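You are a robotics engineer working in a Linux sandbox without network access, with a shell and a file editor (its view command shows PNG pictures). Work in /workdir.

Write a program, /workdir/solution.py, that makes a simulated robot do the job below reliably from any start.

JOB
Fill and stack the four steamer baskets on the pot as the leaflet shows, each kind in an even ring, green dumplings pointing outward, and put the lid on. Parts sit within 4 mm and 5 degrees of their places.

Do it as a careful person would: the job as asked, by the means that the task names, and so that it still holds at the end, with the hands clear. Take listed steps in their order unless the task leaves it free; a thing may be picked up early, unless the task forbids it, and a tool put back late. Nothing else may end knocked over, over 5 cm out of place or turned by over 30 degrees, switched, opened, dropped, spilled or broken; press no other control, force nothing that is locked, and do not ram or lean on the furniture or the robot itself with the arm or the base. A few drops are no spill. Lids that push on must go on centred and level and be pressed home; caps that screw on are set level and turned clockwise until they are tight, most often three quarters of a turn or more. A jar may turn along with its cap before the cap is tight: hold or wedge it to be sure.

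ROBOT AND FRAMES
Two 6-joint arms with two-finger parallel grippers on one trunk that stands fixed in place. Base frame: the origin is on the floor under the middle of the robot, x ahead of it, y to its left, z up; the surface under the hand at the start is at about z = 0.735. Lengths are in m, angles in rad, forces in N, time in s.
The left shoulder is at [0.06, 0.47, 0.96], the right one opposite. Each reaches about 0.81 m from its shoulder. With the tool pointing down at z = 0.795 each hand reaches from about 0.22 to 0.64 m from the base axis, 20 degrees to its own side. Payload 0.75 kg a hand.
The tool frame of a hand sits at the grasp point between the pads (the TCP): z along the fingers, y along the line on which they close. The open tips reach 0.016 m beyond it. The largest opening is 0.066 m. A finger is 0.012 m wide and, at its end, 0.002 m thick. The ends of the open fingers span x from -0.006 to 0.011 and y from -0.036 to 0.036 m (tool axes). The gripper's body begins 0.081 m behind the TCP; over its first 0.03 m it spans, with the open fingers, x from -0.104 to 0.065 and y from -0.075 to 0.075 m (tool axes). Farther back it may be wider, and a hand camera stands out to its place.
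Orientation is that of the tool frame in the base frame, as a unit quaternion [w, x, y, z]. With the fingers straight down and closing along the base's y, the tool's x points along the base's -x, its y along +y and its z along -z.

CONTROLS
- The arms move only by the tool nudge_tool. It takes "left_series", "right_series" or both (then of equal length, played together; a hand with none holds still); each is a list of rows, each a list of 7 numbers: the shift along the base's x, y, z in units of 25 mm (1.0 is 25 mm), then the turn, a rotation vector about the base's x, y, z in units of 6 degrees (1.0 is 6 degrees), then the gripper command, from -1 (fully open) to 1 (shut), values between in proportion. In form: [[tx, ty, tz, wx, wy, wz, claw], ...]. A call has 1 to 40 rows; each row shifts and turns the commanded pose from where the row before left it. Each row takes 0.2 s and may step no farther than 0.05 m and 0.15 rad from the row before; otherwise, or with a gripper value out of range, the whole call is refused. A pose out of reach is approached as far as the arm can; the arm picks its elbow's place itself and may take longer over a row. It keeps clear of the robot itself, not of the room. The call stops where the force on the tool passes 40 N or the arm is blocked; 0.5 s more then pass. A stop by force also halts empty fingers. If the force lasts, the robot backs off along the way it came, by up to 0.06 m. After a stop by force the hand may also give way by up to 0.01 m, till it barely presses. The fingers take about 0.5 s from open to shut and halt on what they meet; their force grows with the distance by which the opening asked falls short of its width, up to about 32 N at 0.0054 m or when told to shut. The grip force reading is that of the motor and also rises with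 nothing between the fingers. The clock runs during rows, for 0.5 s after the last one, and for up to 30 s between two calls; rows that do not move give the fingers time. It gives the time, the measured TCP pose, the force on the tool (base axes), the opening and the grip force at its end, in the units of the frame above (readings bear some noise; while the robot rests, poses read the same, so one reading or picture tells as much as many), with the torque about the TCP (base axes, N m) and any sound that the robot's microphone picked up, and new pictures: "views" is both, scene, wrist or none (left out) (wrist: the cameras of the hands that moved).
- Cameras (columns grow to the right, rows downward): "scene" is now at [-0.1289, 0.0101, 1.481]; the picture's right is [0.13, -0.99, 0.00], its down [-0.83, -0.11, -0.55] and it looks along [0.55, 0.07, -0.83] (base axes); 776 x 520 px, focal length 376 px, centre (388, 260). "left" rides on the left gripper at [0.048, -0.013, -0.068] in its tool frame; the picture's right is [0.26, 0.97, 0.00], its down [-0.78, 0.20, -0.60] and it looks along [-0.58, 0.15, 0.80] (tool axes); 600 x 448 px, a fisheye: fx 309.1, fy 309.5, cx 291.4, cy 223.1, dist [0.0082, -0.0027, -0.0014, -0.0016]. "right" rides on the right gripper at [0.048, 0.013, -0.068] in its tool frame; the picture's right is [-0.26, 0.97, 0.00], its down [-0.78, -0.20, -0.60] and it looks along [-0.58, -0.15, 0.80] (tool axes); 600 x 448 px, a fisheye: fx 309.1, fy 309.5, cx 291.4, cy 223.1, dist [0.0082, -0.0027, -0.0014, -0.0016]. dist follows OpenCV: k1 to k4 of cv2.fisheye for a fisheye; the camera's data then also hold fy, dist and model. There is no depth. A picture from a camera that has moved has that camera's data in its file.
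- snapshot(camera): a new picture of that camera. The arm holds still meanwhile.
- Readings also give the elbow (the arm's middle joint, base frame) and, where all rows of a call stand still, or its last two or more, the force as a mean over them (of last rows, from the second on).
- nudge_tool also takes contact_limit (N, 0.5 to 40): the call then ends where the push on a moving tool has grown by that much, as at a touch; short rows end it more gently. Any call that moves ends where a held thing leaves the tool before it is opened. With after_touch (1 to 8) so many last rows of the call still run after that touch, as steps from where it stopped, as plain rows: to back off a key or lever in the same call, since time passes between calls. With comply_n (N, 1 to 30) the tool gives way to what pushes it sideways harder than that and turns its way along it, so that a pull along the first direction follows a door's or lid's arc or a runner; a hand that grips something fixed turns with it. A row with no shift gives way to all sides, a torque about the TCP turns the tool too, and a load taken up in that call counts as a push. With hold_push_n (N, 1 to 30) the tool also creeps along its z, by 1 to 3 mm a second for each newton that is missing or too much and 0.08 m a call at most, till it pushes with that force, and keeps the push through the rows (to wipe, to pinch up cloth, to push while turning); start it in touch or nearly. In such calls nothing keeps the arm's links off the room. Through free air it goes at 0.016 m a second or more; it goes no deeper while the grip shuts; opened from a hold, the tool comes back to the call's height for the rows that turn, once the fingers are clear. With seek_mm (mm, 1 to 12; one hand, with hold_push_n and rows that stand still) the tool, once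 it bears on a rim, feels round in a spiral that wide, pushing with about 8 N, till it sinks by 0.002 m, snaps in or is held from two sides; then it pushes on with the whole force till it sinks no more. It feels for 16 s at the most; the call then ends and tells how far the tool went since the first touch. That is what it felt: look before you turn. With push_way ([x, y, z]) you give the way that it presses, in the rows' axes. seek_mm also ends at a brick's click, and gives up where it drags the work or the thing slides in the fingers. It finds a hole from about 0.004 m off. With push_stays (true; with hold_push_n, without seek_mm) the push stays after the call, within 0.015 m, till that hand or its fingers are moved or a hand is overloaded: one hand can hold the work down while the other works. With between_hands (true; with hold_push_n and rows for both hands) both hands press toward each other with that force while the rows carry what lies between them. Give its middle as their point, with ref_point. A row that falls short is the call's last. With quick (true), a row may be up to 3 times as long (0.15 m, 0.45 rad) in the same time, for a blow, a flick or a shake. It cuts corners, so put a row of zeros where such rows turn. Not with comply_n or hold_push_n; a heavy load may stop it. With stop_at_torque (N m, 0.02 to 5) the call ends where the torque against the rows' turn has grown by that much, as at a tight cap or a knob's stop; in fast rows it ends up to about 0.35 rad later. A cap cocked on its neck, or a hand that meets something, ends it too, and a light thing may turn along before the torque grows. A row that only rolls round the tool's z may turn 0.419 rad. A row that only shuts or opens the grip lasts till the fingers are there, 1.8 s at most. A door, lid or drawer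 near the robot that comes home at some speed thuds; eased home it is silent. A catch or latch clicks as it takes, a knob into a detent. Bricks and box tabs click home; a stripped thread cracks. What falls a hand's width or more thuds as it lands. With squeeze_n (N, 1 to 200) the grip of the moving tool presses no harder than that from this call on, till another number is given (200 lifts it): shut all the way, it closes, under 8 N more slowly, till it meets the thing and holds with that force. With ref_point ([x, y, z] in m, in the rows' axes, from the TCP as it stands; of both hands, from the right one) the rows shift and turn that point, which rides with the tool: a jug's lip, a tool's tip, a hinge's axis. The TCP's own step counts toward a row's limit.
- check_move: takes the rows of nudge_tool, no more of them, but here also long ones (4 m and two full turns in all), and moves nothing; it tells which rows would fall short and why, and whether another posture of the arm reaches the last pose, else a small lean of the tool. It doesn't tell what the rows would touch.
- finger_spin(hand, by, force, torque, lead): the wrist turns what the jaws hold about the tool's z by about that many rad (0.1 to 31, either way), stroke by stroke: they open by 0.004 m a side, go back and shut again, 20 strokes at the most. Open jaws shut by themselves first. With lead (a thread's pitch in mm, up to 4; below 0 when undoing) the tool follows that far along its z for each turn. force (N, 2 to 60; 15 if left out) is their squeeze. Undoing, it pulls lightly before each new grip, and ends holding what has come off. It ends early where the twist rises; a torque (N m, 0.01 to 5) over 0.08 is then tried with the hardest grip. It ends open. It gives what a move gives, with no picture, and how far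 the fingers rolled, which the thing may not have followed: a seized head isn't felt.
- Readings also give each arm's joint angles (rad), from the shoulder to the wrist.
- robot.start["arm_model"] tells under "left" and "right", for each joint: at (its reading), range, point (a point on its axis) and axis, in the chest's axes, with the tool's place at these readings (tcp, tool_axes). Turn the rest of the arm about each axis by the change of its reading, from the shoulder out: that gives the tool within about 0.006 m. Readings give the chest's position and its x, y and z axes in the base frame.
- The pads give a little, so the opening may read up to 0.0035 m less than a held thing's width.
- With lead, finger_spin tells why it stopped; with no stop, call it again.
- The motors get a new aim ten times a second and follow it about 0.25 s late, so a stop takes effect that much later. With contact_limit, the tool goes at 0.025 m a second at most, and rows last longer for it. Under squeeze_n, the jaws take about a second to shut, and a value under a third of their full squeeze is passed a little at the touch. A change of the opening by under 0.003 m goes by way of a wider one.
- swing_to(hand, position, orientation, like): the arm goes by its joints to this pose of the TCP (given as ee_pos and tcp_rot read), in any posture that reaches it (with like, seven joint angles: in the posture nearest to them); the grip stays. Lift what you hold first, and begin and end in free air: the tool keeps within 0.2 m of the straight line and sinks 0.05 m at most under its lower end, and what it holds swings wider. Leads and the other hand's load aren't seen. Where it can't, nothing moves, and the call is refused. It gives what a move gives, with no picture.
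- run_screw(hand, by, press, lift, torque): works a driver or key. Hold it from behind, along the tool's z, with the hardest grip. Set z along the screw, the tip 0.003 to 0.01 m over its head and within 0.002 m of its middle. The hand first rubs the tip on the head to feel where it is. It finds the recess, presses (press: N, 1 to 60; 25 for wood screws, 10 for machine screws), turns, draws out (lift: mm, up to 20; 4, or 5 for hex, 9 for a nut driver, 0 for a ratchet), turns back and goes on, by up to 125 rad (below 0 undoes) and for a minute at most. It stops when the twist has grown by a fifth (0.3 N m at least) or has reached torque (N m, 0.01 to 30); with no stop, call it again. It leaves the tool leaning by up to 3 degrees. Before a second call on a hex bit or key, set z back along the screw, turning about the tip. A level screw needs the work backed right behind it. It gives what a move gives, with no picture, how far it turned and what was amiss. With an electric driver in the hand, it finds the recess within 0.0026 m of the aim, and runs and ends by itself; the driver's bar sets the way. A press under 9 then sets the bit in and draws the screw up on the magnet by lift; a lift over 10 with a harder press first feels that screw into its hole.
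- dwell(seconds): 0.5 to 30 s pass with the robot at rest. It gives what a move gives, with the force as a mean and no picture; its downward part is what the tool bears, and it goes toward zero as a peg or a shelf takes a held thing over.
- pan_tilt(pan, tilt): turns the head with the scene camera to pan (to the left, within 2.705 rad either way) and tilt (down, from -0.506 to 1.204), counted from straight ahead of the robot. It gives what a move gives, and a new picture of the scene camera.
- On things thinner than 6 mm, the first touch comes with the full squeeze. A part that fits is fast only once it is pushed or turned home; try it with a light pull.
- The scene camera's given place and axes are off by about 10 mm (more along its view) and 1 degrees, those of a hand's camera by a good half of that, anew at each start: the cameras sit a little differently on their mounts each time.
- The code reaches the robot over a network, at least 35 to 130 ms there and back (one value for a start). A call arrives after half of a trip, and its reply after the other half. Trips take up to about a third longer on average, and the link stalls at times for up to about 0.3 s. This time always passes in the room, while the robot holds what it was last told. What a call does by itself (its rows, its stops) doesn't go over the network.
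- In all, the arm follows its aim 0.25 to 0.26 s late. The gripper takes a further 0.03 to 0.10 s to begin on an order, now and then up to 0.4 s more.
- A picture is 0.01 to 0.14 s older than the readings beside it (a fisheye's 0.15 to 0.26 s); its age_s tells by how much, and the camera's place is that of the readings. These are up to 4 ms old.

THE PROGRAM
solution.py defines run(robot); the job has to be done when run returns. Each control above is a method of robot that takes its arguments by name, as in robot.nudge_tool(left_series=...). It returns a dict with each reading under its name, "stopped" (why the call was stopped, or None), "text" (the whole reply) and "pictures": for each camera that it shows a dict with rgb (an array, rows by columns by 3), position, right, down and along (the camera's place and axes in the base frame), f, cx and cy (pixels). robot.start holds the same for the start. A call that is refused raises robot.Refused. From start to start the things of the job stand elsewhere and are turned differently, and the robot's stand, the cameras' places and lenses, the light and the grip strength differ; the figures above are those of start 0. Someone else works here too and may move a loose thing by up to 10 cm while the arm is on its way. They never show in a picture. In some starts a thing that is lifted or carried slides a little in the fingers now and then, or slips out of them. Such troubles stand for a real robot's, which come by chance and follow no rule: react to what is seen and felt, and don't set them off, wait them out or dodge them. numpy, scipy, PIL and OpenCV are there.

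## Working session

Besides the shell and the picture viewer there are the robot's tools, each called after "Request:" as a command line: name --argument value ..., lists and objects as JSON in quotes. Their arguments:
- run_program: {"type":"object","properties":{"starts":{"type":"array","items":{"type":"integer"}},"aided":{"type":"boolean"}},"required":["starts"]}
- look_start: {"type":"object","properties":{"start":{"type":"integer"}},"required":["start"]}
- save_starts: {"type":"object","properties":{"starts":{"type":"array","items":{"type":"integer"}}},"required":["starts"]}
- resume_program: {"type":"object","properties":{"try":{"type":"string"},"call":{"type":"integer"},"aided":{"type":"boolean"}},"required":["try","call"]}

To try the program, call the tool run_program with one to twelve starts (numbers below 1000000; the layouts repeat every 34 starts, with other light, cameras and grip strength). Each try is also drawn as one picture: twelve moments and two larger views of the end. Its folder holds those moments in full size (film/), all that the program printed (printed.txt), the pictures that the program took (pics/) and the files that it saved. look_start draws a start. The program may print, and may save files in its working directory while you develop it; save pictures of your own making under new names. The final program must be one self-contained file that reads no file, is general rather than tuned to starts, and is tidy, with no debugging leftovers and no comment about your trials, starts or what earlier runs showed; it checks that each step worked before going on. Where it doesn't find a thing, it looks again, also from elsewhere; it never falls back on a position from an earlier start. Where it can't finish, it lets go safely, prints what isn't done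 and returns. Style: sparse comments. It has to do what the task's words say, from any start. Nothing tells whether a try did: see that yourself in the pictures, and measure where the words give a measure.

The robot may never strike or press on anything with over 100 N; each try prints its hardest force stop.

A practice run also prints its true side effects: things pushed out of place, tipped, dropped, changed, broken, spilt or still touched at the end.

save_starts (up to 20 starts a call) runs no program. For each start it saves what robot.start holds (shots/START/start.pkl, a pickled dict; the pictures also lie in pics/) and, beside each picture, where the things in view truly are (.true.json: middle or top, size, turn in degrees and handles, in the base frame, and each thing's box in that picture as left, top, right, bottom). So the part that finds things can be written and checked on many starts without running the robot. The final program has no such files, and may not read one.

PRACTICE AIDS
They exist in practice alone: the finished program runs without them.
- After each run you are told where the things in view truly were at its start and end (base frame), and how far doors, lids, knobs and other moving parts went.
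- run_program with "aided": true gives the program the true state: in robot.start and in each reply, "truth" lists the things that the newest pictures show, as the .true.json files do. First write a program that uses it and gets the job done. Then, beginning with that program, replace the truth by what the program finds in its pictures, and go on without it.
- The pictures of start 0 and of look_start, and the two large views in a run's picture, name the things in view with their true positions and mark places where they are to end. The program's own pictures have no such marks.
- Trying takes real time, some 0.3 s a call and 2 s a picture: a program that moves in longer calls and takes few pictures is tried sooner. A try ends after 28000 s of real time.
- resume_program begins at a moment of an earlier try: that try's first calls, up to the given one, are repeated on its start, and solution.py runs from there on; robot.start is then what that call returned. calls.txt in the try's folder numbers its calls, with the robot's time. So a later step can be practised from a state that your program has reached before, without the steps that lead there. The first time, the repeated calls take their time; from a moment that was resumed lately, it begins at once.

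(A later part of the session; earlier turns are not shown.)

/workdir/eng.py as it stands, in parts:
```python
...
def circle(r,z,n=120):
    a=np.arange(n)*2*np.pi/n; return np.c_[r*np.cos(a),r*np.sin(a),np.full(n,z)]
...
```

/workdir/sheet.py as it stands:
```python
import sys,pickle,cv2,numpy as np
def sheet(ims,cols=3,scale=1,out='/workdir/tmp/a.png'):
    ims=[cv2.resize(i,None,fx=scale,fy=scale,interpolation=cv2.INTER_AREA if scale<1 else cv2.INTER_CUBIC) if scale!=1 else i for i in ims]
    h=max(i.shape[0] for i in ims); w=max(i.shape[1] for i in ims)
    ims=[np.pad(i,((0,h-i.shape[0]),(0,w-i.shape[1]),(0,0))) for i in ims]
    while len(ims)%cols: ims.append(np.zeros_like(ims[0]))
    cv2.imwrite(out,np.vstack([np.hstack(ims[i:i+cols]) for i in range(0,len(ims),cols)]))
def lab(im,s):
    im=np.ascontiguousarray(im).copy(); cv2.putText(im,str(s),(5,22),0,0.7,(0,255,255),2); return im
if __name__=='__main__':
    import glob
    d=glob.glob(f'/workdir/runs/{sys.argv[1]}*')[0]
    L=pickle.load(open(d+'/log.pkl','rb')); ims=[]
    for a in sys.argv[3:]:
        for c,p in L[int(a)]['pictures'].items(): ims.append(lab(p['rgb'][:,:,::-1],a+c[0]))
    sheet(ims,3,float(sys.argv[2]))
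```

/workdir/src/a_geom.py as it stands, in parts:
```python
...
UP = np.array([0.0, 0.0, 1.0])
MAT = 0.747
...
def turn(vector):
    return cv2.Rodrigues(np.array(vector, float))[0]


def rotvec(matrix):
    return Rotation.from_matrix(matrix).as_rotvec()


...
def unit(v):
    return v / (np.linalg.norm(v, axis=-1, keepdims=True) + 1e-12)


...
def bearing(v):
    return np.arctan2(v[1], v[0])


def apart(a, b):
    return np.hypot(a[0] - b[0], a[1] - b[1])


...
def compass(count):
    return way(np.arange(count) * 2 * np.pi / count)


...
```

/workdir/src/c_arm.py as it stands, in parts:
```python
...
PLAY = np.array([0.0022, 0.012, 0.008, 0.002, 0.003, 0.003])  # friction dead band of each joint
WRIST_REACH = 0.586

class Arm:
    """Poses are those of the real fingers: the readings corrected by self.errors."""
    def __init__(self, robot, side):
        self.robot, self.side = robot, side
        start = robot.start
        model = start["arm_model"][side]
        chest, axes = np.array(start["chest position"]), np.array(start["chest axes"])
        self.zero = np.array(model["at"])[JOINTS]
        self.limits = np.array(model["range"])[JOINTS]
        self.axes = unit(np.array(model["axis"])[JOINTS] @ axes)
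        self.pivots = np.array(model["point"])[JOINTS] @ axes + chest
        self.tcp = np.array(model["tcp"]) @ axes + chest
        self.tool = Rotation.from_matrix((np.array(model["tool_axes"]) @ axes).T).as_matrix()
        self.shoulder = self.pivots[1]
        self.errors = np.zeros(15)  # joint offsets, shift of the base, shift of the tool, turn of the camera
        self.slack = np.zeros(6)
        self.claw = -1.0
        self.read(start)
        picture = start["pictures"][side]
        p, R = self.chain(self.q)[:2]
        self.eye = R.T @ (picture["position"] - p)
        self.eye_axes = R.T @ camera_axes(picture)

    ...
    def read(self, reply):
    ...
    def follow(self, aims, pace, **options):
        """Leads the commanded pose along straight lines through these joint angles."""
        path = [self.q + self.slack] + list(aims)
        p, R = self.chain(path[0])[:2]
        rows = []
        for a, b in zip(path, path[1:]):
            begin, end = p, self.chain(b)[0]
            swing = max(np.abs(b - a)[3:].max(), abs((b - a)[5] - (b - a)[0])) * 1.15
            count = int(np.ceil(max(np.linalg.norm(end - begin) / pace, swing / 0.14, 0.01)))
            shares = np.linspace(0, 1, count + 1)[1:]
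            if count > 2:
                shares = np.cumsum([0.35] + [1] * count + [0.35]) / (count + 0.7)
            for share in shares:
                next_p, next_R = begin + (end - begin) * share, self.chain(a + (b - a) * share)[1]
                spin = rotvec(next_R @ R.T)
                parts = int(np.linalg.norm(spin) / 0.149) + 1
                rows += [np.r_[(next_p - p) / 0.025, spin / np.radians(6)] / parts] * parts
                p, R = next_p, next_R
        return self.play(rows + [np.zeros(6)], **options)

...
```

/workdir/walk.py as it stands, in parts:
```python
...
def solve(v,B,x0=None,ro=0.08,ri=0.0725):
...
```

View /workdir/tmp/a.png

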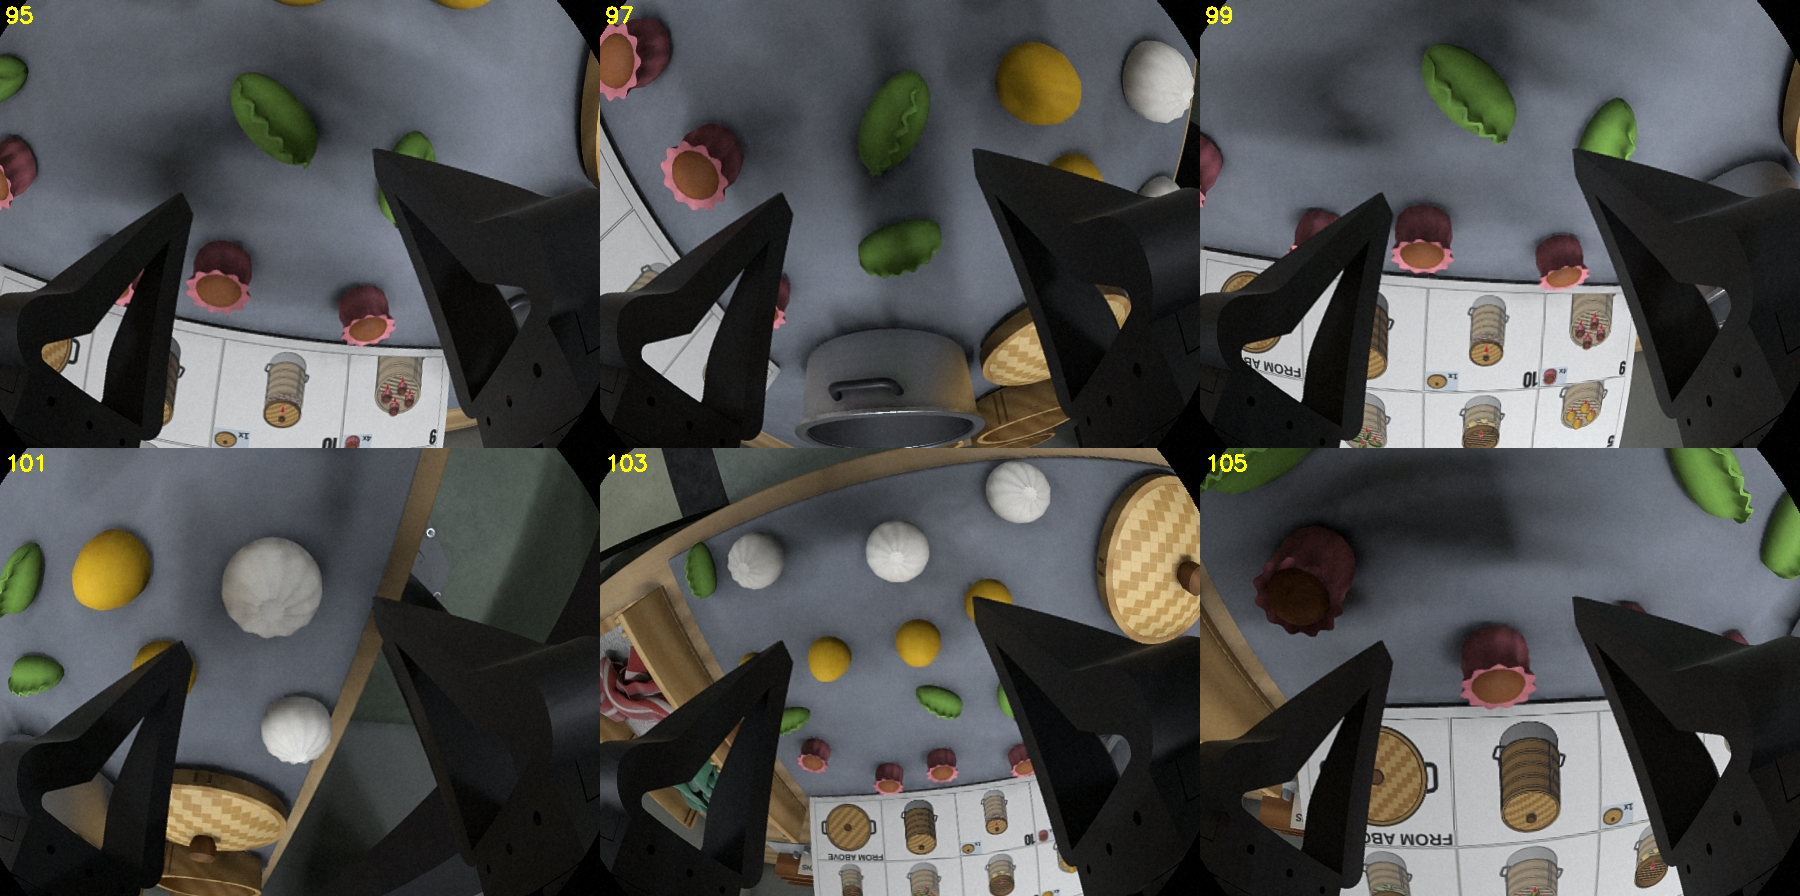

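```bash
cd /workdir; cat > src/b_vision.py <<'E'
# ---------------------------------------------------------------- shapes

def lathe(profile):
    """Points on a round body, from (radius, height) pairs in mm."""
    return np.vstack([r * compass(36) + z * UP for r, z in profile]) / 1000


def dumpling_points():
    body = lathe([(6.5, 0), (10.5, 3), (12.8, 7), (13.5, 11), (12.6, 15), (10, 19), (6, 22)]) * [1.85, 1, 1]
    crest = [(x, y, z) for x, z in ((0, 27.5), (8, 26.8), (15, 24.5), (21, 20.5)) for y in (-1.5, 1.5)]
    crest = np.array(crest) / 1000
    return np.vstack([body, crest, crest * [-1, 1, 1]])


@dataclass
class Food:
    count: int
    ring: float  # radius of the ring in the leaflet
    points: np.ndarray
    colours: list  # weights on log RGB that are high on this kind and low around it


FOOD = {
    "bun": Food(3, 0.0390, lathe([(16, 0), (21, 3), (22.8, 8), (22.8, 13), (21, 19), (17, 25), (11, 30), (4, 33)]),
                [(0.8, 0.4, -0.2), (-0.6, 0, 1)]),
    "cone": Food(4, 0.0418, lathe([(16, 0), (18.8, 3), (19.5, 7), (18.7, 13), (16, 20), (12, 26), (7, 31), (2, 34)]),
                 [(-0.8, 1.2, -0.4)]),
    "dumpling": Food(4, 0.0397, dumpling_points(), [(-1, 1.25, -0.25)]),
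    "purse": Food(4, 0.0418, lathe([(12, 0), (15.5, 3), (17, 8), (17, 14), (16, 22), (16.5, 29), (8, 32)]),
                  [(0.8, -1.4, 0.6)]),
}
LIGHT = [(1 / 3, 1 / 3, 1 / 3)]
BAMBOO = [(1.0, 0.35, -0.35)]
# circles as (radius, height over the top edge, +1 if the lighter side is within)
CIRCLES = {
    "basket": [(0.0802, 0, 1), (0.0717, 0, -1)],
    "pot": [(0.082, 0, 1), (0.072, 0, -1)],
    "lid": [(0.080, 0, 1)],
}
HEIGHT = {"basket": 0.055, "pot": 0.075, "lid": 0.02}

# corners of a finger in the tool frame, y counted outward from half the opening
FINGER_TIP = np.array([(7.5, 0.3, 16), (7.5, 1.5, 16), (-1.5, 0.3, 16), (18.4, 25.4, -38.5), (-20, 4.1, -56)]) / 1000
FINGER_PARTS = [
    np.vstack([FINGER_TIP, np.array([(17, 5, -38), (-15, 22, -40)]) / 1000]),
    np.array([(x, y, z) for x, z in ((18, -38), (25, -44), (28, -52), (24, -64), (24, -75), (-21, -75), (-20, -56))
              for y in (4.5, 26.5)]) / 1000,
]


@dataclass(eq=False)
class Thing:
    """p is the middle of the foot for food and of the top edge for a vessel."""
    kind: str
    p: np.ndarray
    R: np.ndarray = field(default_factory=lambda: np.eye(3))

    @property
    def yaw(self):
        return bearing(self.R[:, 0])

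    @property
    def tilt(self):
        return np.arccos(np.clip(self.R[2, 2], -1, 1))

    @property
    def colours(self):
        return FOOD[self.kind].colours if self.kind in FOOD else LIGHT if self.kind == "pot" else BAMBOO

    def outline(self, eye):
        """Points, tangents and outward directions of the edges seen from eye."""
        if self.kind in CIRCLES:
            out = compass(90) @ self.R.T
            rings = [(self.p + r * out + z * self.R[:, 2], np.cross(self.R[:, 2], out), sign * out)
                     for r, z, sign in CIRCLES[self.kind]]
            return [np.vstack(part) for part in zip(*rings)]
        points = FOOD[self.kind].points @ self.R.T + self.p
        middle = points.mean(0)
        ray = unit(middle - eye)
        across = unit(np.cross(ray, [0.3, 0.5, 0.8]))
        flat = (points - eye) @ np.array([across, np.cross(ray, across), ray]).T
        flat = 1000 * flat[:, :2] / flat[:, 2:]
        hull = cv2.convexHull(flat.astype(np.float32), returnPoints=False)[:, 0]
        hull = np.r_[hull, hull[0]]
        length = np.r_[0, np.cumsum(np.linalg.norm(np.diff(flat[hull], axis=0), axis=1))]
        stations = np.arange(64) * length[-1] / 64
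        edge = np.stack([np.interp(stations, length, axis) for axis in points[hull].T], 1)
        return edge, unit(np.roll(edge, 1, 0) - np.roll(edge, -1, 0)), unit(edge - middle)


# ---------------------------------------------------------------- pictures

def camera_axes(picture):
    return Rotation.from_matrix(np.array([picture["right"], picture["down"], picture["along"]]).T).as_matrix()


def sample(image, uv):
    flat = uv.reshape(-1, uv.shape[-2], 2).astype(np.float32)
    values = cv2.remap(image, flat, None, cv2.INTER_LINEAR, borderMode=cv2.BORDER_REPLICATE)
    return values.reshape(uv.shape[:-1] + image.shape[2:])


class View:
    def __init__(self, picture, pose=None):
        self.rgb = picture["rgb"]
        self.eye, self.axes = pose or (np.array(picture["position"]), camera_axes(picture))
        self.focal = np.array([picture["f"], picture.get("fy", picture["f"])])
        self.centre = np.array([picture["cx"], picture["cy"]])
        self.fisheye = picture.get("dist")
        self.log = np.log(cv2.GaussianBlur(self.rgb.astype(np.float32), (0, 0), 0.8) + 10)
        self.hidden = np.ones(self.rgb.shape[:2], np.float32)
        self.hidden[3:-3, 3:-3] = 0
        if self.fisheye is not None:
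            v, u = np.indices(self.hidden.shape)
            self.hidden[np.hypot(u - self.centre[0], v - self.centre[1]) > 1.05 * self.focal[0]] = 1

    def project(self, points):
        q = (points - self.eye) @ self.axes
        if self.fisheye is None:
            return self.centre + self.focal * q[..., :2] / np.maximum(q[..., 2:], 1e-3)
        angle = np.arctan2(np.hypot(q[..., 0], q[..., 1]), q[..., 2])
        angle = angle * np.polyval(np.r_[self.fisheye[::-1], 1], np.minimum(angle ** 2, 2))
        return self.centre + self.focal * unit(q[..., :2]) * angle[..., None]

    def hide(self, corners, margin=3):
        """Marks the picture of a convex body as hidden."""
        share = np.linspace(0, 1, 7)[:, None, None, None]
        pixels = self.project((corners[:, None] * share + corners * (1 - share)).reshape(-1, 3))
        hull = cv2.convexHull(np.clip(pixels, -2000, 2000).round().astype(np.int32))
        cv2.fillConvexPoly(self.hidden, hull, 1)
        cv2.polylines(self.hidden, [hull], True, 1, 2 * margin)

    def sees(self, points):
        return sample(self.hidden, self.project(points)) < 0.1

    def normals(self, points, tangents, outward):
        """Pixels of an outline, its normals there, and how a shift of each point moves it along them."""
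        uv = self.project(points)
        slope = np.stack([self.project(points + step) - uv for step in 1e-5 * np.eye(3)], -1) / 1e-5
        normal = unit(np.einsum("nij,nj->ni", slope, tangents))[:, ::-1] * [1, -1]
        gain = np.einsum("ni,nij->nj", normal, slope)
        sign = np.sign((gain * outward).sum(1))[:, None]
        return uv, normal * sign, gain * sign

    def edges(self, uv, normal, colours, reach):
        """Offset in pixels and weight of the best edge along each normal."""
        steps = np.arange(-reach - 1, reach + 1.1, 0.5)
        line = uv[:, None] + normal[:, None] * steps[:, None]
        profile = sample(self.log, line) @ np.array(colours).T
        fall = (profile[:, :-2] - profile[:, 2:]).max(2)
        steps, rows = steps[1:-1], np.arange(len(uv))
        peak = (fall >= np.roll(fall, 1, 1)) & (fall >= np.roll(fall, -1, 1))
        merit = (np.minimum(fall, 0.15) + 0.2 * fall) * np.exp(-0.5 * (steps / reach) ** 2) * peak
        best = merit[:, 1:-1].argmax(1) + 1
        a, b, c = (fall[rows, best + k] for k in (-1, 0, 1))
        offset = steps[best] + 0.25 * np.clip((a - c) / np.minimum(a - 2 * b + c, -1e-6), -1, 1)
        visible = sample(self.hidden, np.stack([uv, uv + normal * offset[:, None]], 1)).max(1) < 0.1
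        return offset, np.clip((b - 0.01) / 0.05, 0, 1) * peak[rows, best] * visible, visible

    def contrast(self, things, shifts, gap):
        """How well the outline of each thing meets edges after each shift."""
        log = cv2.GaussianBlur(self.log, (0, 0), gap * 0.7)
        scores = []
        for thing in things:
            points, tangents, outward = (part[::2] for part in thing.outline(self.eye))
            normal = self.normals(points, tangents, outward)[1] * gap
            uv = self.project(points + shifts[:, None])
            fall = ((sample(log, uv - normal) - sample(log, uv + normal)) @ np.array(thing.colours).T).max(2)
            seen = 1 - sample(self.hidden, uv)
            scores.append((np.tanh(fall / 0.2) * seen).sum(1) / np.maximum(seen.sum(1), 0.6 * len(points)))
        return np.array(scores)


@dataclass
class Fit:
    thing: Thing
    quality: float  # share of the visible outline that lies on an edge
    seen: float  # visible share of the outline
    spread: np.ndarray  # covariance of the shift and the turn

    @property
    def good(self):
        return self.quality > 0.55 and self.seen > 0.3


def refine(views, guess, freedom, reaches=(8, 5, 3, 2, 2)):
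    """Fits a thing's outline to the edges in the views; freedom is the spread of its shift and turn."""
    freedom = np.diag(freedom) if np.ndim(freedom) == 1 else freedom
    x = np.zeros(freedom.shape[1])
    thing = guess
    for reach in reaches:
        parts = []
        for view in views:
            points, tangents, outward = thing.outline(view.eye)
            uv, normal, gain = view.normals(points, tangents, outward)
            parts.append((np.c_[gain, np.cross(points - thing.p, gain)] @ freedom,
                          *view.edges(uv, normal, thing.colours, reach)))
        J, offset, strength, visible = (np.concatenate(part) for part in zip(*parts))
        step = np.zeros(len(x))
        for scale in (1, 0.7, 0.5, 0.5, 0.5):
            weight = 0.5 * strength / (1 + ((offset - J @ step) / (scale * reach)) ** 2) ** 2
            H = (J.T * weight) @ J + np.eye(len(x))
            step = np.linalg.solve(H, (J.T * weight) @ offset - x)
        x = x + step
        change = freedom @ x
        thing = Thing(guess.kind, guess.p + change[:3], turn(change[3:]) @ guess.R)
    hits = (strength * (np.abs(offset - J @ step) < 1.3)).sum()
    return Fit(thing, hits / max(visible.sum(), 1), visible.sum() * len(views) / len(visible),
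               freedom @ np.linalg.inv(H) @ freedom.T)


def resting(kind, height=0.001, tilt=0.0):
    return np.array([0.03, 0.03, height, tilt, tilt, 0.5 * (kind == "dumpling")])


def search(view, guess, radius, freedom):
    """Finds a thing within radius of the guess, at about its height."""
    scale = view.focal[0] / np.linalg.norm(guess.p - view.eye)
    pitch = max(0.002, 2.0 / scale, radius / 25)
    ticks = np.arange(-radius, radius + pitch / 2, pitch)
    shifts = np.array([(x, y, 0) for x in ticks for y in ticks if np.hypot(x, y) <= radius])
    yaws = np.arange(8) * np.pi / 8 if guess.kind == "dumpling" else [0]
    turned = [Thing(guess.kind, guess.p, turn(yaw * UP) @ guess.R) for yaw in yaws]
    scores = view.contrast(turned, shifts, np.clip(0.8 * pitch * scale, 1.5, 4))
    scores -= 0.1 * np.linalg.norm(shifts, axis=1) / radius
    fits = []
    for _ in range(3):
        k, best = np.unravel_index(scores.argmax(), scores.shape)
        fits.append(refine([view], Thing(guess.kind, guess.p + shifts[best], turned[k].R), freedom))
        if fits[-1].quality > 0.8 and fits[-1].good:
            break
        scores[:, np.linalg.norm(shifts - shifts[best], axis=1) < 3 * pitch] = -1
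    return max(fits, key=lambda fit: fit.quality * min(fit.seen, 0.6))


def finger(corners, side, width):
    return (corners + [0, width / 2, 0]) * [1, side, 1]


def finger_edges(width):
    inner, outer, back, knee, root = FINGER_TIP
    points, tangents, outward = [], [], []
    for side in (-1, 1):
        for a, b, shares, out in ((outer, knee, np.linspace(0.04, 0.7, 20), (1, 0.5, 0.5)),
                                  (inner, back, np.linspace(0.25, 0.75, 6), (0, -1, 1)),
                                  (back, root, np.linspace(0.04, 0.6, 20), (-1, -1, 0.3))):
            points.append(finger(a + (b - a) * shares[:, None], side, width))
            tangents.append(np.tile(unit(b - a) * [1, side, 1], (len(shares), 1)))
            outward.append(np.tile(np.array(out) * [1, side, 1], (len(shares), 1)))
    return np.vstack(points), np.vstack(tangents), np.vstack(outward)


def locate_eye(pictures, eye, axes, width):
    """Where a hand's camera sits in the tool frame, from the dark fingers that are the same in all pictures."""
    brightest = np.max([picture["rgb"] for picture in pictures], 0)
    view = View(dict(pictures[0], rgb=brightest), (eye, axes))
    points, tangents, outward = finger_edges(width)
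    normal = view.normals(points, tangents, outward)[1]
    light = cv2.GaussianBlur(view.log.mean(2), (0, 0), 2)
    ticks = np.arange(-0.015, 0.0151, 0.0015)
    shifts = np.stack(np.meshgrid(ticks, ticks, ticks), -1).reshape(-1, 3)
    uv = view.project(points - shifts[:, None])
    score = np.tanh(2 * (sample(light, uv + 4 * normal) - sample(light, uv - 4 * normal))).sum(1)
    view.eye = eye + shifts[score.argmax()]
    for reach in (6, 4, 2, 2):
        uv, normal, gain = view.normals(points, tangents, outward)
        offset, weight, _ = view.edges(uv, normal, -np.array(LIGHT), reach)
        root = np.sqrt(weight / (1 + (offset / reach * 2) ** 2))
        view.eye = view.eye - np.linalg.lstsq(gain * root[:, None], offset * root, rcond=None)[0]
    return view.eye, np.mean(weight * (np.abs(offset) < 1.5))


E
python3 - <<'E'
t=open('/workdir/src/c_arm.py').read()
t=t.replace("WRIST_REACH =","SAG = np.array([0, -0.012, -0.010, 0, 0, 0])\nWRIST_REACH =")
t=t.replace("path = [self.q + self.slack] + list(aims)","path = [q + SAG for q in [self.q + self.slack] + aims]")
open('/workdir/src/c_arm.py','w').write(t)
E
cat > dev.py <<'E'
import pickle,sys,types,glob,time
import numpy as np, cv2
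from sheet import sheet,lab
np.set_printoptions(precision=4, suppress=True, linewidth=200)
_src=''.join(open(f).read() for f in sorted(glob.glob('/workdir/src/[a-s]_*.py')))
S=types.ModuleType('S'); sys.modules['S']=S; exec(compile(_src,'S','exec'),S.__dict__)
globals().update({k:v for k,v in S.__dict__.items() if not k.startswith('__')})
STARTS=(0,4,9,16,20,24,27)
def load(s,run='010'):
    D=pickle.load(open(f'/workdir/runs/{run}_start{s}/log.pkl','rb')); r=types.SimpleNamespace(start=D['start'])
    return {a:S.Arm(r,a) for a in ('left','right')},[l for l in D['log'] if 'pic' in l]
def show(v,things=(),scale=1,pts=(),mask=True,gamma=0.7):
    im=(255*(v.rgb[:,:,::-1]/255.)**gamma).astype(np.uint8)
    if mask: im[v.hidden>0.5,0]=120
    im=cv2.resize(im,None,fx=scale,fy=scale,interpolation=cv2.INTER_CUBIC)
    for i,P in enumerate([v.project(t.outline(v.eye)[0]) for t in things]+list(pts)):
        c=[(255,0,255),(255,255,0),(0,0,255),(0,255,0)][i%4]
        for p in P:
            if np.all(np.abs(p)<3000): cv2.circle(im,(int(round(((p[0]+.5)*scale-.5)*4)),int(round(((p[1]+.5)*scale-.5)*4))),3,c,-1,cv2.LINE_AA,2)
    return im
E
cat > f2.py <<'E'
from dev import *
data=[]
for s in STARTS:
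    A,P=load(s)
    for a in A:
        pics=[l['pic'] for l in P if l['side']==a]; data.append((s,a,A[a],pics))
for it in range(4):
    rows=[];ims=[]
    for s,a,arm,pics in data:
        e,q=locate_eye(pics,arm.eye,arm.eye_axes,0.066)
        v=View(dict(pics[0],rgb=np.max([p['rgb'] for p in pics],0)),(e,arm.eye_axes))
        pt,t,o=finger_edges(0.066); uv,n,g=v.normals(pt,t,o); off,w,_=v.edges(uv,n,-np.array(LIGHT),3)
        J=[]
        for idx in ((0,1),(1,1),(2,0),(2,1),(3,0),(3,1),(4,0),(4,1)):
            S.FINGER_TIP[idx]+=1e-4; J.append(((finger_edges(0.066)[0]-pt)*g).sum(1)/1e-4); S.FINGER_TIP[idx]-=1e-4
        J=np.array(J).T; G=np.c_[g,np.cross(pt-e,g)]; G=np.vstack([G*w[:,None],np.c_[np.zeros((3,3)),np.eye(3)*60]]); J=np.vstack([J*w[:,None],np.zeros((3,8))]); r=np.r_[off*w,0,0,0]
        Pm=np.eye(len(G))-G@np.linalg.pinv(G); rows.append((Pm@J,Pm@r))
        if it==3:
            print(s,a,((e-arm.eye)*1000).round(1),round(q,2),np.sqrt((w*off**2).mean()).round(2))
            for side in (-1,1):
                for part in FINGER_PARTS: v.hide(finger(part,side,0.066))
            if s in (0,20): ims.append(show(v,[],1.3,[uv]))
    J=np.vstack([r[0] for r in rows]+[np.eye(8)*2000]); d=np.linalg.lstsq(J,np.r_[np.concatenate([r[1] for r in rows]),np.zeros(8)],rcond=None)[0]
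    for idx,x in zip(((0,1),(1,1),(2,0),(2,1),(3,0),(3,1),(4,0),(4,1)),d): S.FINGER_TIP[idx]+=x
print((S.FINGER_TIP*1000).round(1).tolist()); sheet(ims,2)
E
python3 f2.py
```

```text
0 left [ 6.  -1.1 -1.4] 1.0 0.36
0 right [ 0.7  5.6 -4.1] 0.62 1.36
4 left [ 0.1 -0.1  5.9] 1.0 0.44
4 right [-4.8 -4.3  3.1] 0.98 0.75
9 left [-2.9  2.2  3.1] 1.0 0.33
9 right [1.1 4.9 4.5] 1.0 0.53
16 left [-0.6  0.4  1.1] 0.85 1.05
16 right [-4.4 -1.1  8.5] 0.9 0.87
20 left [-2.4  1.9  3. ] 1.0 0.63
20 right [-0.  -5.2 -2.7] 1.0 0.19
24 left [-11.3   5.7  -0.9] 0.9 0.85
24 right [-0.8  1.9 -6.3] 1.0 0.61
27 left [-12.1   0.4  13.1] 0.99 0.55
27 right [-5.4  2.8 -1.5] 0.97 0.83
[[7.5, 0.2, 16.0], [7.5, 1.9, 16.0], [-2.2, 0.2, 16.0], [19.6, 22.9, -38.5], [-24.0, 5.3, -56.0]]
```

View /workdir/tmp/a.png

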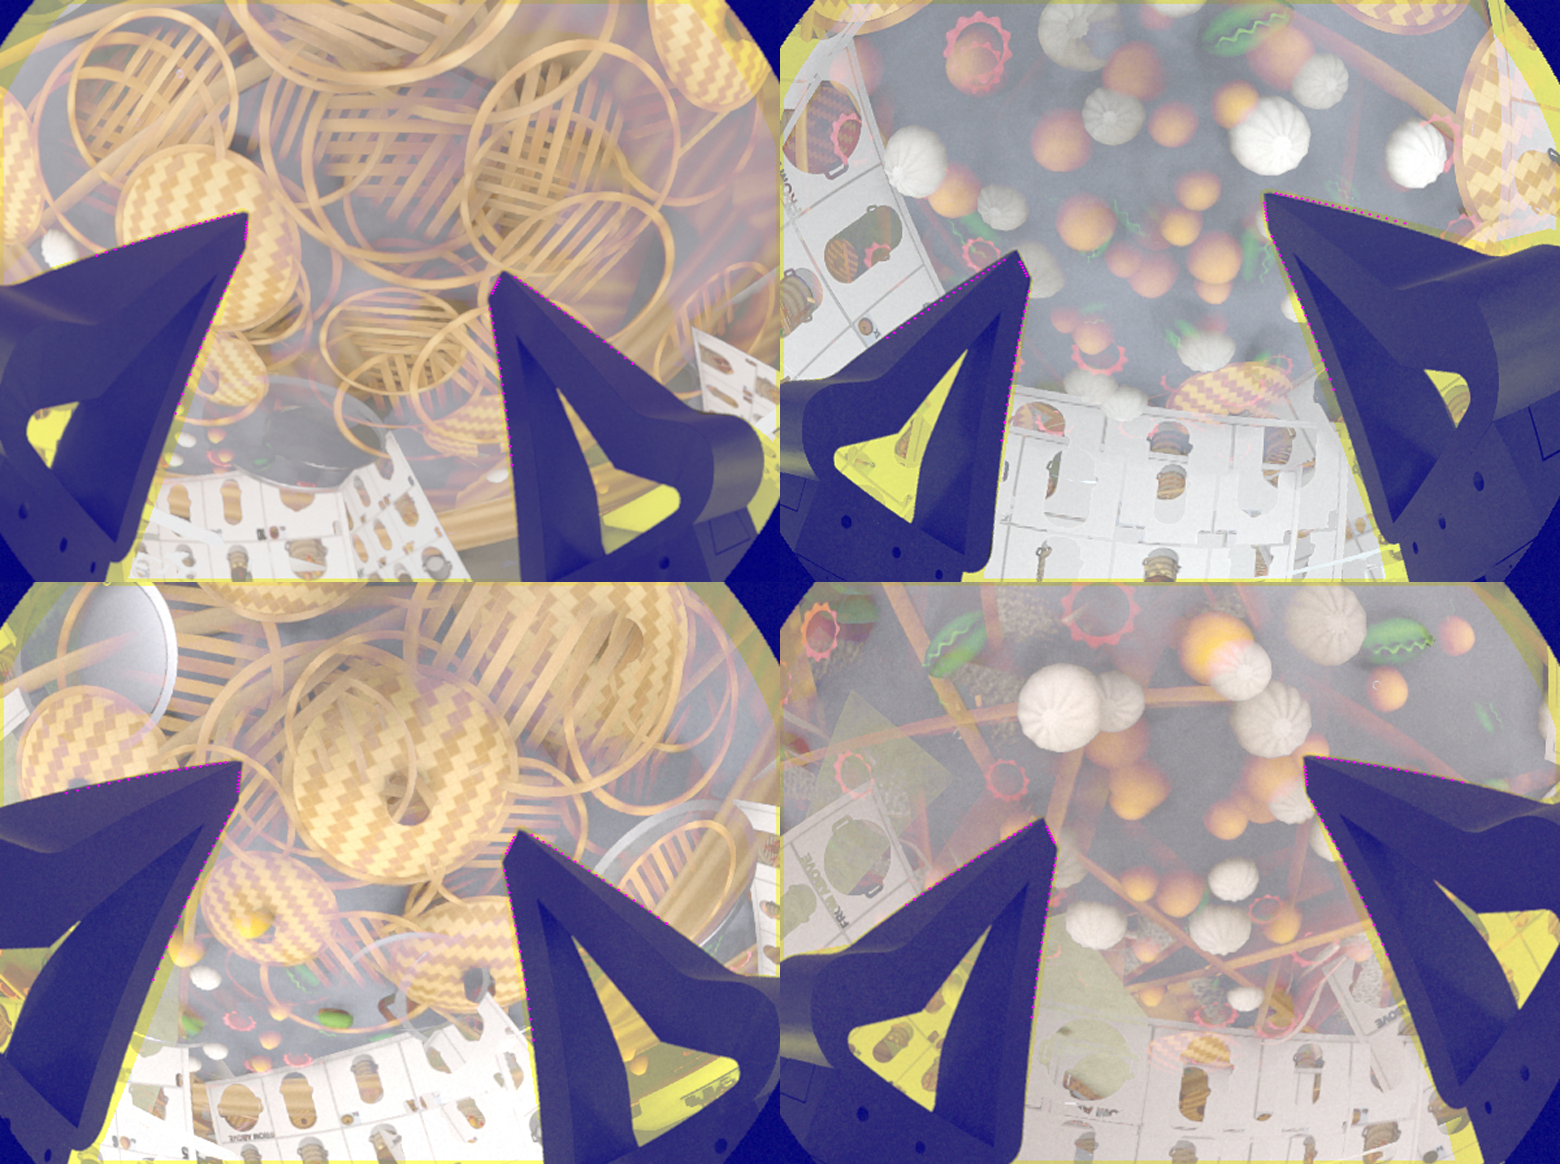

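```bash
cd /workdir; python3 - <<'E'
t=open('src/b_vision.py').read()
a=t.index("    ticks = np.arange(-0.015, 0.0151, 0.0015)")
t=t[:a]+'''    ticks = np.arange(-0.022, 0.0221, 0.002)
    shifts = np.stack(np.meshgrid(ticks, ticks, ticks), -1).reshape(-1, 3)
    uv = view.project(points - shifts[:, None])
    score = np.tanh(2 * (sample(light, uv + 5 * normal) - sample(light, uv - 5 * normal))).sum(1)
    view.eye = eye + shifts[score.argmax()]
    twist, stiffness = np.zeros(3), 150
    for reach in (8, 6, 4, 2, 2):
        uv, normal, gain = view.normals(points, tangents, outward)
        offset, weight, _ = view.edges(uv, normal, -np.array(LIGHT), reach)
        root = np.sqrt(weight / (1 + (offset / reach * 2) ** 2))
        J = -np.c_[gain, np.cross(points - view.eye, gain)] * root[:, None]
        step = np.linalg.lstsq(np.vstack([J, stiffness * np.eye(6)[3:]]), np.r_[offset * root, -stiffness * twist],
                               rcond=None)[0]
        twist += step[3:]
        view.eye, view.axes = view.eye + step[:3], turn(twist) @ axes
    return view.eye, view.axes, np.mean(weight * (np.abs(offset) < 1.5))


'''
open('src/b_vision.py','w').write(t)
t=open('f2.py').read()
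t=t.replace("e,q=locate","e,ax,q=locate").replace("(e,arm.eye_axes))","(e,ax))").replace("round(q,2)","np.degrees(rotvec(ax@arm.eye_axes.T)).round(2),round(q,2)").replace("range(4)","range(7)").replace("it==3","it==6").replace("*2000","*500")
open('f2.py','w').write(t)
E
python3 f2.py
```

```text
0 left [ 5.  -1.3 -1.7] [-0.11  0.43 -0.01] 1.0 0.17
0 right [ 0.9  4.9 -3.9] [ 0.23 -0.33 -0.81] 1.0 0.19
4 left [-0.4  0.1  6. ] [ 0.23 -0.02 -0.03] 1.0 0.17
4 right [-5.3 -3.9  3.6] [ 0.49  0.   -0.13] 1.0 0.17
9 left [-3.6  2.2  3.3] [ 0.08  0.11 -0.04] 1.0 0.17
9 right [0.7 4.9 4.7] [-0.18 -0.18  0.14] 1.0 0.2
16 left [-1.3 -0.4  1.6] [ 0.19 -0.04 -0.65] 1.0 0.18
16 right [-4.8 -1.1  9. ] [-0.38 -0.15  0.26] 1.0 0.14
20 left [-3.5  1.4  3. ] [ 0.    0.48 -0.41] 1.0 0.2
20 right [-0.6 -4.8 -2.3] [0.12 0.07 0.15] 1.0 0.14
24 left [-11.3   5.5   0. ] [ 0.1  -0.48 -0.31] 1.0 0.17
24 right [-0.6  1.8 -5.8] [-0.14 -0.56 -0.03] 1.0 0.17
27 left [-12.6   0.6  13.3] [0.18 0.02 0.12] 1.0 0.19
27 right [-6.2  3.  -1.2] [-0.27  0.2   0.35] 1.0 0.17
[[7.5, -0.1, 16.0], [7.5, 1.0, 16.0], [-2.2, -0.1, 16.0], [19.0, 23.2, -38.5], [-26.6, 6.2, -56.0]]
```

```bash
cd /workdir; python3 - <<'E'
t=open('src/b_vision.py').read()
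t=t.replace("[(7.5, 0.3, 16), (7.5, 1.5, 16), (-1.5, 0.3, 16), (18.4, 25.4, -38.5), (-20, 4.1, -56)]","[(7.5, 0, 16), (7.5, 1, 16), (-2.2, 0, 16), (19, 23.2, -38.5), (-26.6, 6.2, -56)]")
t+='''# ---------------------------------------------------------------- finding things

CELL = 0.0025
GRID = np.stack(np.meshgrid(np.arange(0.15, 0.85, CELL), np.arange(-0.6, 0.8, CELL), [0.0], indexing="ij"), -1)[:, :, 0]
WARMTH = np.array([1, 0, -1.0])


def from_above(view, z):
    uv = view.project(GRID + z * UP)
    return sample(view.log, uv), 1 - sample(view.hidden, uv)


def ring_scores(view, kind, z):
    """For each cell, how well a level vessel with its top edge at z fits there."""
    log, seen = from_above(view, z)
    image = (log @ np.array(Thing(kind, UP).colours[0])).astype(np.float32)
    slope = np.stack(np.gradient(image), -1)
    slope *= (seen / np.sqrt((slope ** 2).sum(2) + 0.03 ** 2))[..., None]
    offsets = np.stack(np.indices((81, 81)), -1) * CELL - 40 * CELL
    radius = np.linalg.norm(offsets, axis=2)
    band = sum(sign * np.exp(-0.5 * ((radius - r) / 0.0018) ** 2) for r, _, sign in CIRCLES[kind])
    kernel = -unit(offsets) * (band / np.abs(band).sum())[..., None]
    return sum(cv2.filter2D(slope[..., k], -1, kernel[..., k], borderType=cv2.BORDER_CONSTANT) for k in (0, 1))


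def disc_colour(view, centre, inner, outer):
    points = centre + np.linspace(inner, outer, 6)[:, None, None] * compass(24)
    return np.median(sample(view.log, view.project(points)).reshape(-1, 3), 0)


def has_knob(view, lid):
    knob = disc_colour(view, lid.p + KNOB_TOP * UP, 0, 0.005)
    return (disc_colour(view, lid.p, 0.03, 0.07) - knob)[1] > 0.45


def find_vessels(view, kind, count, z=None):
    """The best fitting vessels of a kind, the best first."""
    z = MAT + HEIGHT[kind] if z is None else z
    scores, found = ring_scores(view, kind, z), []
    for _ in range(count + 8):
        cell = np.unravel_index(scores.argmax(), scores.shape)
        if scores[cell] < 0.15:
            break
        guess = Thing(kind, GRID[cell] + z * UP)
        scores[np.linalg.norm(GRID - GRID[cell], axis=2) < 0.04] = 0
        fit = refine([view], guess, resting(kind, 0.008, 0.04), (3, 2, 2))
        wooden = disc_colour(view, fit.thing.p, 0.02, 0.065) @ WARMTH > 0.4
        if wooden != (kind == "pot") and has_knob(view, fit.thing) == (kind == "lid") and fit.seen > 0.5:
            found.append(fit)
    kept = []
    for fit in sorted(found, key=lambda fit: -fit.quality):
        if fit.quality > 0.5 and all(apart(fit.thing.p, other.p) > 0.14 for other in kept):
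            kept.append(fit.thing)
    return kept[:count]


@dataclass
class Field:
    """The part of the mat on which the food lies, between the box at its right and the leaflet at its back."""
    front: float
    back: float
    right: float

    def holds(self, p):
        return self.front - 0.04 < p[0] < self.back and p[1] > self.right - 0.025


def find_field(view, lid, pot):
    log = from_above(view, MAT)[0]
    x, y = GRID[:, 0, 0], GRID[0, :, 1]
    rows, columns = (x > lid.p[0] - 0.04) & (x < pot.p[0]), (y < lid.p[1] - 0.1) & (y > lid.p[1] - 0.3)
    off = log - np.median(log[rows][:, columns].reshape(-1, 3), 0)
    mat = (np.abs(off.mean(2)) < 0.42) & (np.abs(off - off.mean(2, keepdims=True)).max(2) < 0.1)

    def edge(share, ticks):
        outside = np.convolve(share < 0.25, np.ones(3), "valid") == 3
        return ticks[outside.argmax() if outside.any() else -1]

    near, beside = x < x[rows].mean(), y < y[columns].mean()
    along, across = mat[:, columns].mean(1), mat[rows].mean(0)
    return Field(edge(along[near][::-1], x[near][::-1]), edge(along[~near], x[~near]),
                 edge(across[beside][::-1], y[beside][::-1]))


def find_food(view, kind, z, allowed, ground=None):
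    """The pieces of a kind that stand at height z, the best fitting first."""
    log, seen = from_above(view, z + 0.016)
    off = log - (np.median(log[allowed & (seen > 0.5)], 0) if ground is None else ground)
    if kind == "bun":
        level = np.minimum(off.min(2), 0.75 - 2 * np.ptp(off, axis=2) + 0.3)
    else:
        level = off @ np.array(FOOD[kind].colours[0])
    level = cv2.GaussianBlur((level * seen).astype(np.float32), (0, 0), 0.006 / CELL) * allowed
    fits = []
    for _ in range(FOOD[kind].count + 5):
        cell = np.unravel_index(level.argmax(), level.shape)
        if level[cell] < 0.16:
            break
        level[np.linalg.norm(GRID - GRID[cell], axis=2) < 0.03] = 0
        fit = search(view, Thing(kind, GRID[cell] + z * UP), 0.012, resting(kind, 0.004))
        if fit.good and all(apart(fit.thing.p, other.thing.p) > 0.02 for other in fits):
            fits.append(fit)
    return sorted(fits, key=lambda fit: -fit.quality)


'''
t=t.replace('HEIGHT = {"basket"','KNOB_TOP = 0.028\nHEIGHT = {"basket"')
open('src/b_vision.py','w').write(t)
E
cat > s1.py <<'E'
from dev import *
ims=[]
for s in STARTS:
    A,P=load(s); v=View(P[0]['pic']); t0=time.time()
    B=find_vessels(v,'basket',4); pot=find_vessels(v,'pot',1); lid=find_vessels(v,'lid',1)
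    print(s,len(B),len(pot),len(lid),end=' '); T=B+pot+lid
    if pot and lid:
        F=find_field(v,lid[0],pot[0]); print('field %.3f %.3f %.3f'%(F.front-pot[0].p[0],F.back-pot[0].p[0],F.right-pot[0].p[1]),end=' ')
        al=(GRID[...,0]>F.front-0.03)&(GRID[...,0]<F.back+0.005)&(GRID[...,1]>F.right-0.02)&(GRID[...,1]<pot[0].p[1]-0.05)
        for k in FOOD:
            f=find_food(v,k,MAT,al); print(k,[round(x.quality,2) for x in f],end=' '); T+=[x.thing for x in f]
    print(round(time.time()-t0,1)); im=show(v,T,1.6,mask=False); c=v.project(np.array([0.5,0.1,0.76]))*1.6
    ims.append(im[max(0,int(c[1])-150):int(c[1])+170,max(0,int(c[0])-430):int(c[0])+400])
sheet(ims,2)
E
python3 s1.py | sed 's/np.float64//g'
```

```text
0 4 1 1 field -0.257 0.145 -0.456 bun [(0.88), (0.86), (0.81)] cone [(0.59), (0.58), (0.56), (0.56)] dumpling [(1.0), (1.0), (1.0), (1.0)] purse [(1.0), (1.0), (0.98), (0.98)] 0.7
4 4 1 1 field -0.263 0.154 -0.462 bun [(0.84), (0.81), (0.81)] cone [(0.78), (0.58), (0.56), (0.56)] dumpling [(1.0), (1.0), (1.0), (0.94)] purse [(1.0), (1.0), (0.97), (0.95)] 0.6
9 4 1 1 field -0.258 0.142 -0.454 bun [(1.0), (0.98), (0.84)] cone [(0.56), (0.56)] dumpling [(1.0), (1.0), (1.0), (0.89)] purse [(1.0), (1.0), (1.0), (0.97)] 0.6
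16 4 1 1 field -0.261 0.139 -0.448 bun [(0.83), (0.8), (0.8)] cone [] dumpling [(1.0), (1.0), (1.0), (1.0)] purse [(1.0), (1.0), (1.0), (1.0)] 0.6
20 4 1 1 field -0.259 0.156 -0.457 bun [(0.97), (0.89), (0.88)] cone [(0.65), (0.61), (0.61), (0.59), (0.58), (0.56), (0.56)] dumpling [(1.0), (1.0), (1.0), (1.0)] purse [(1.0), (1.0), (1.0), (0.98)] 0.6
24 4 1 1 field -0.256 0.152 -0.468 bun [(0.95), (0.94), (0.88)] cone [(0.66), (0.61), (0.58), (0.58), (0.56)] dumpling [(1.0), (1.0), (1.0), (1.0)] purse [(1.0), (1.0), (0.95), (0.94)] 0.6
27 4 1 1 field -0.256 0.144 -0.479 bun [(0.86), (0.83), (0.81), (0.6)] cone [(0.66), (0.62), (0.61), (0.58), (0.58)] dumpling [(1.0), (1.0), (1.0), (0.98)] purse [(1.0), (1.0), (0.98), (0.97)] 0.7
```

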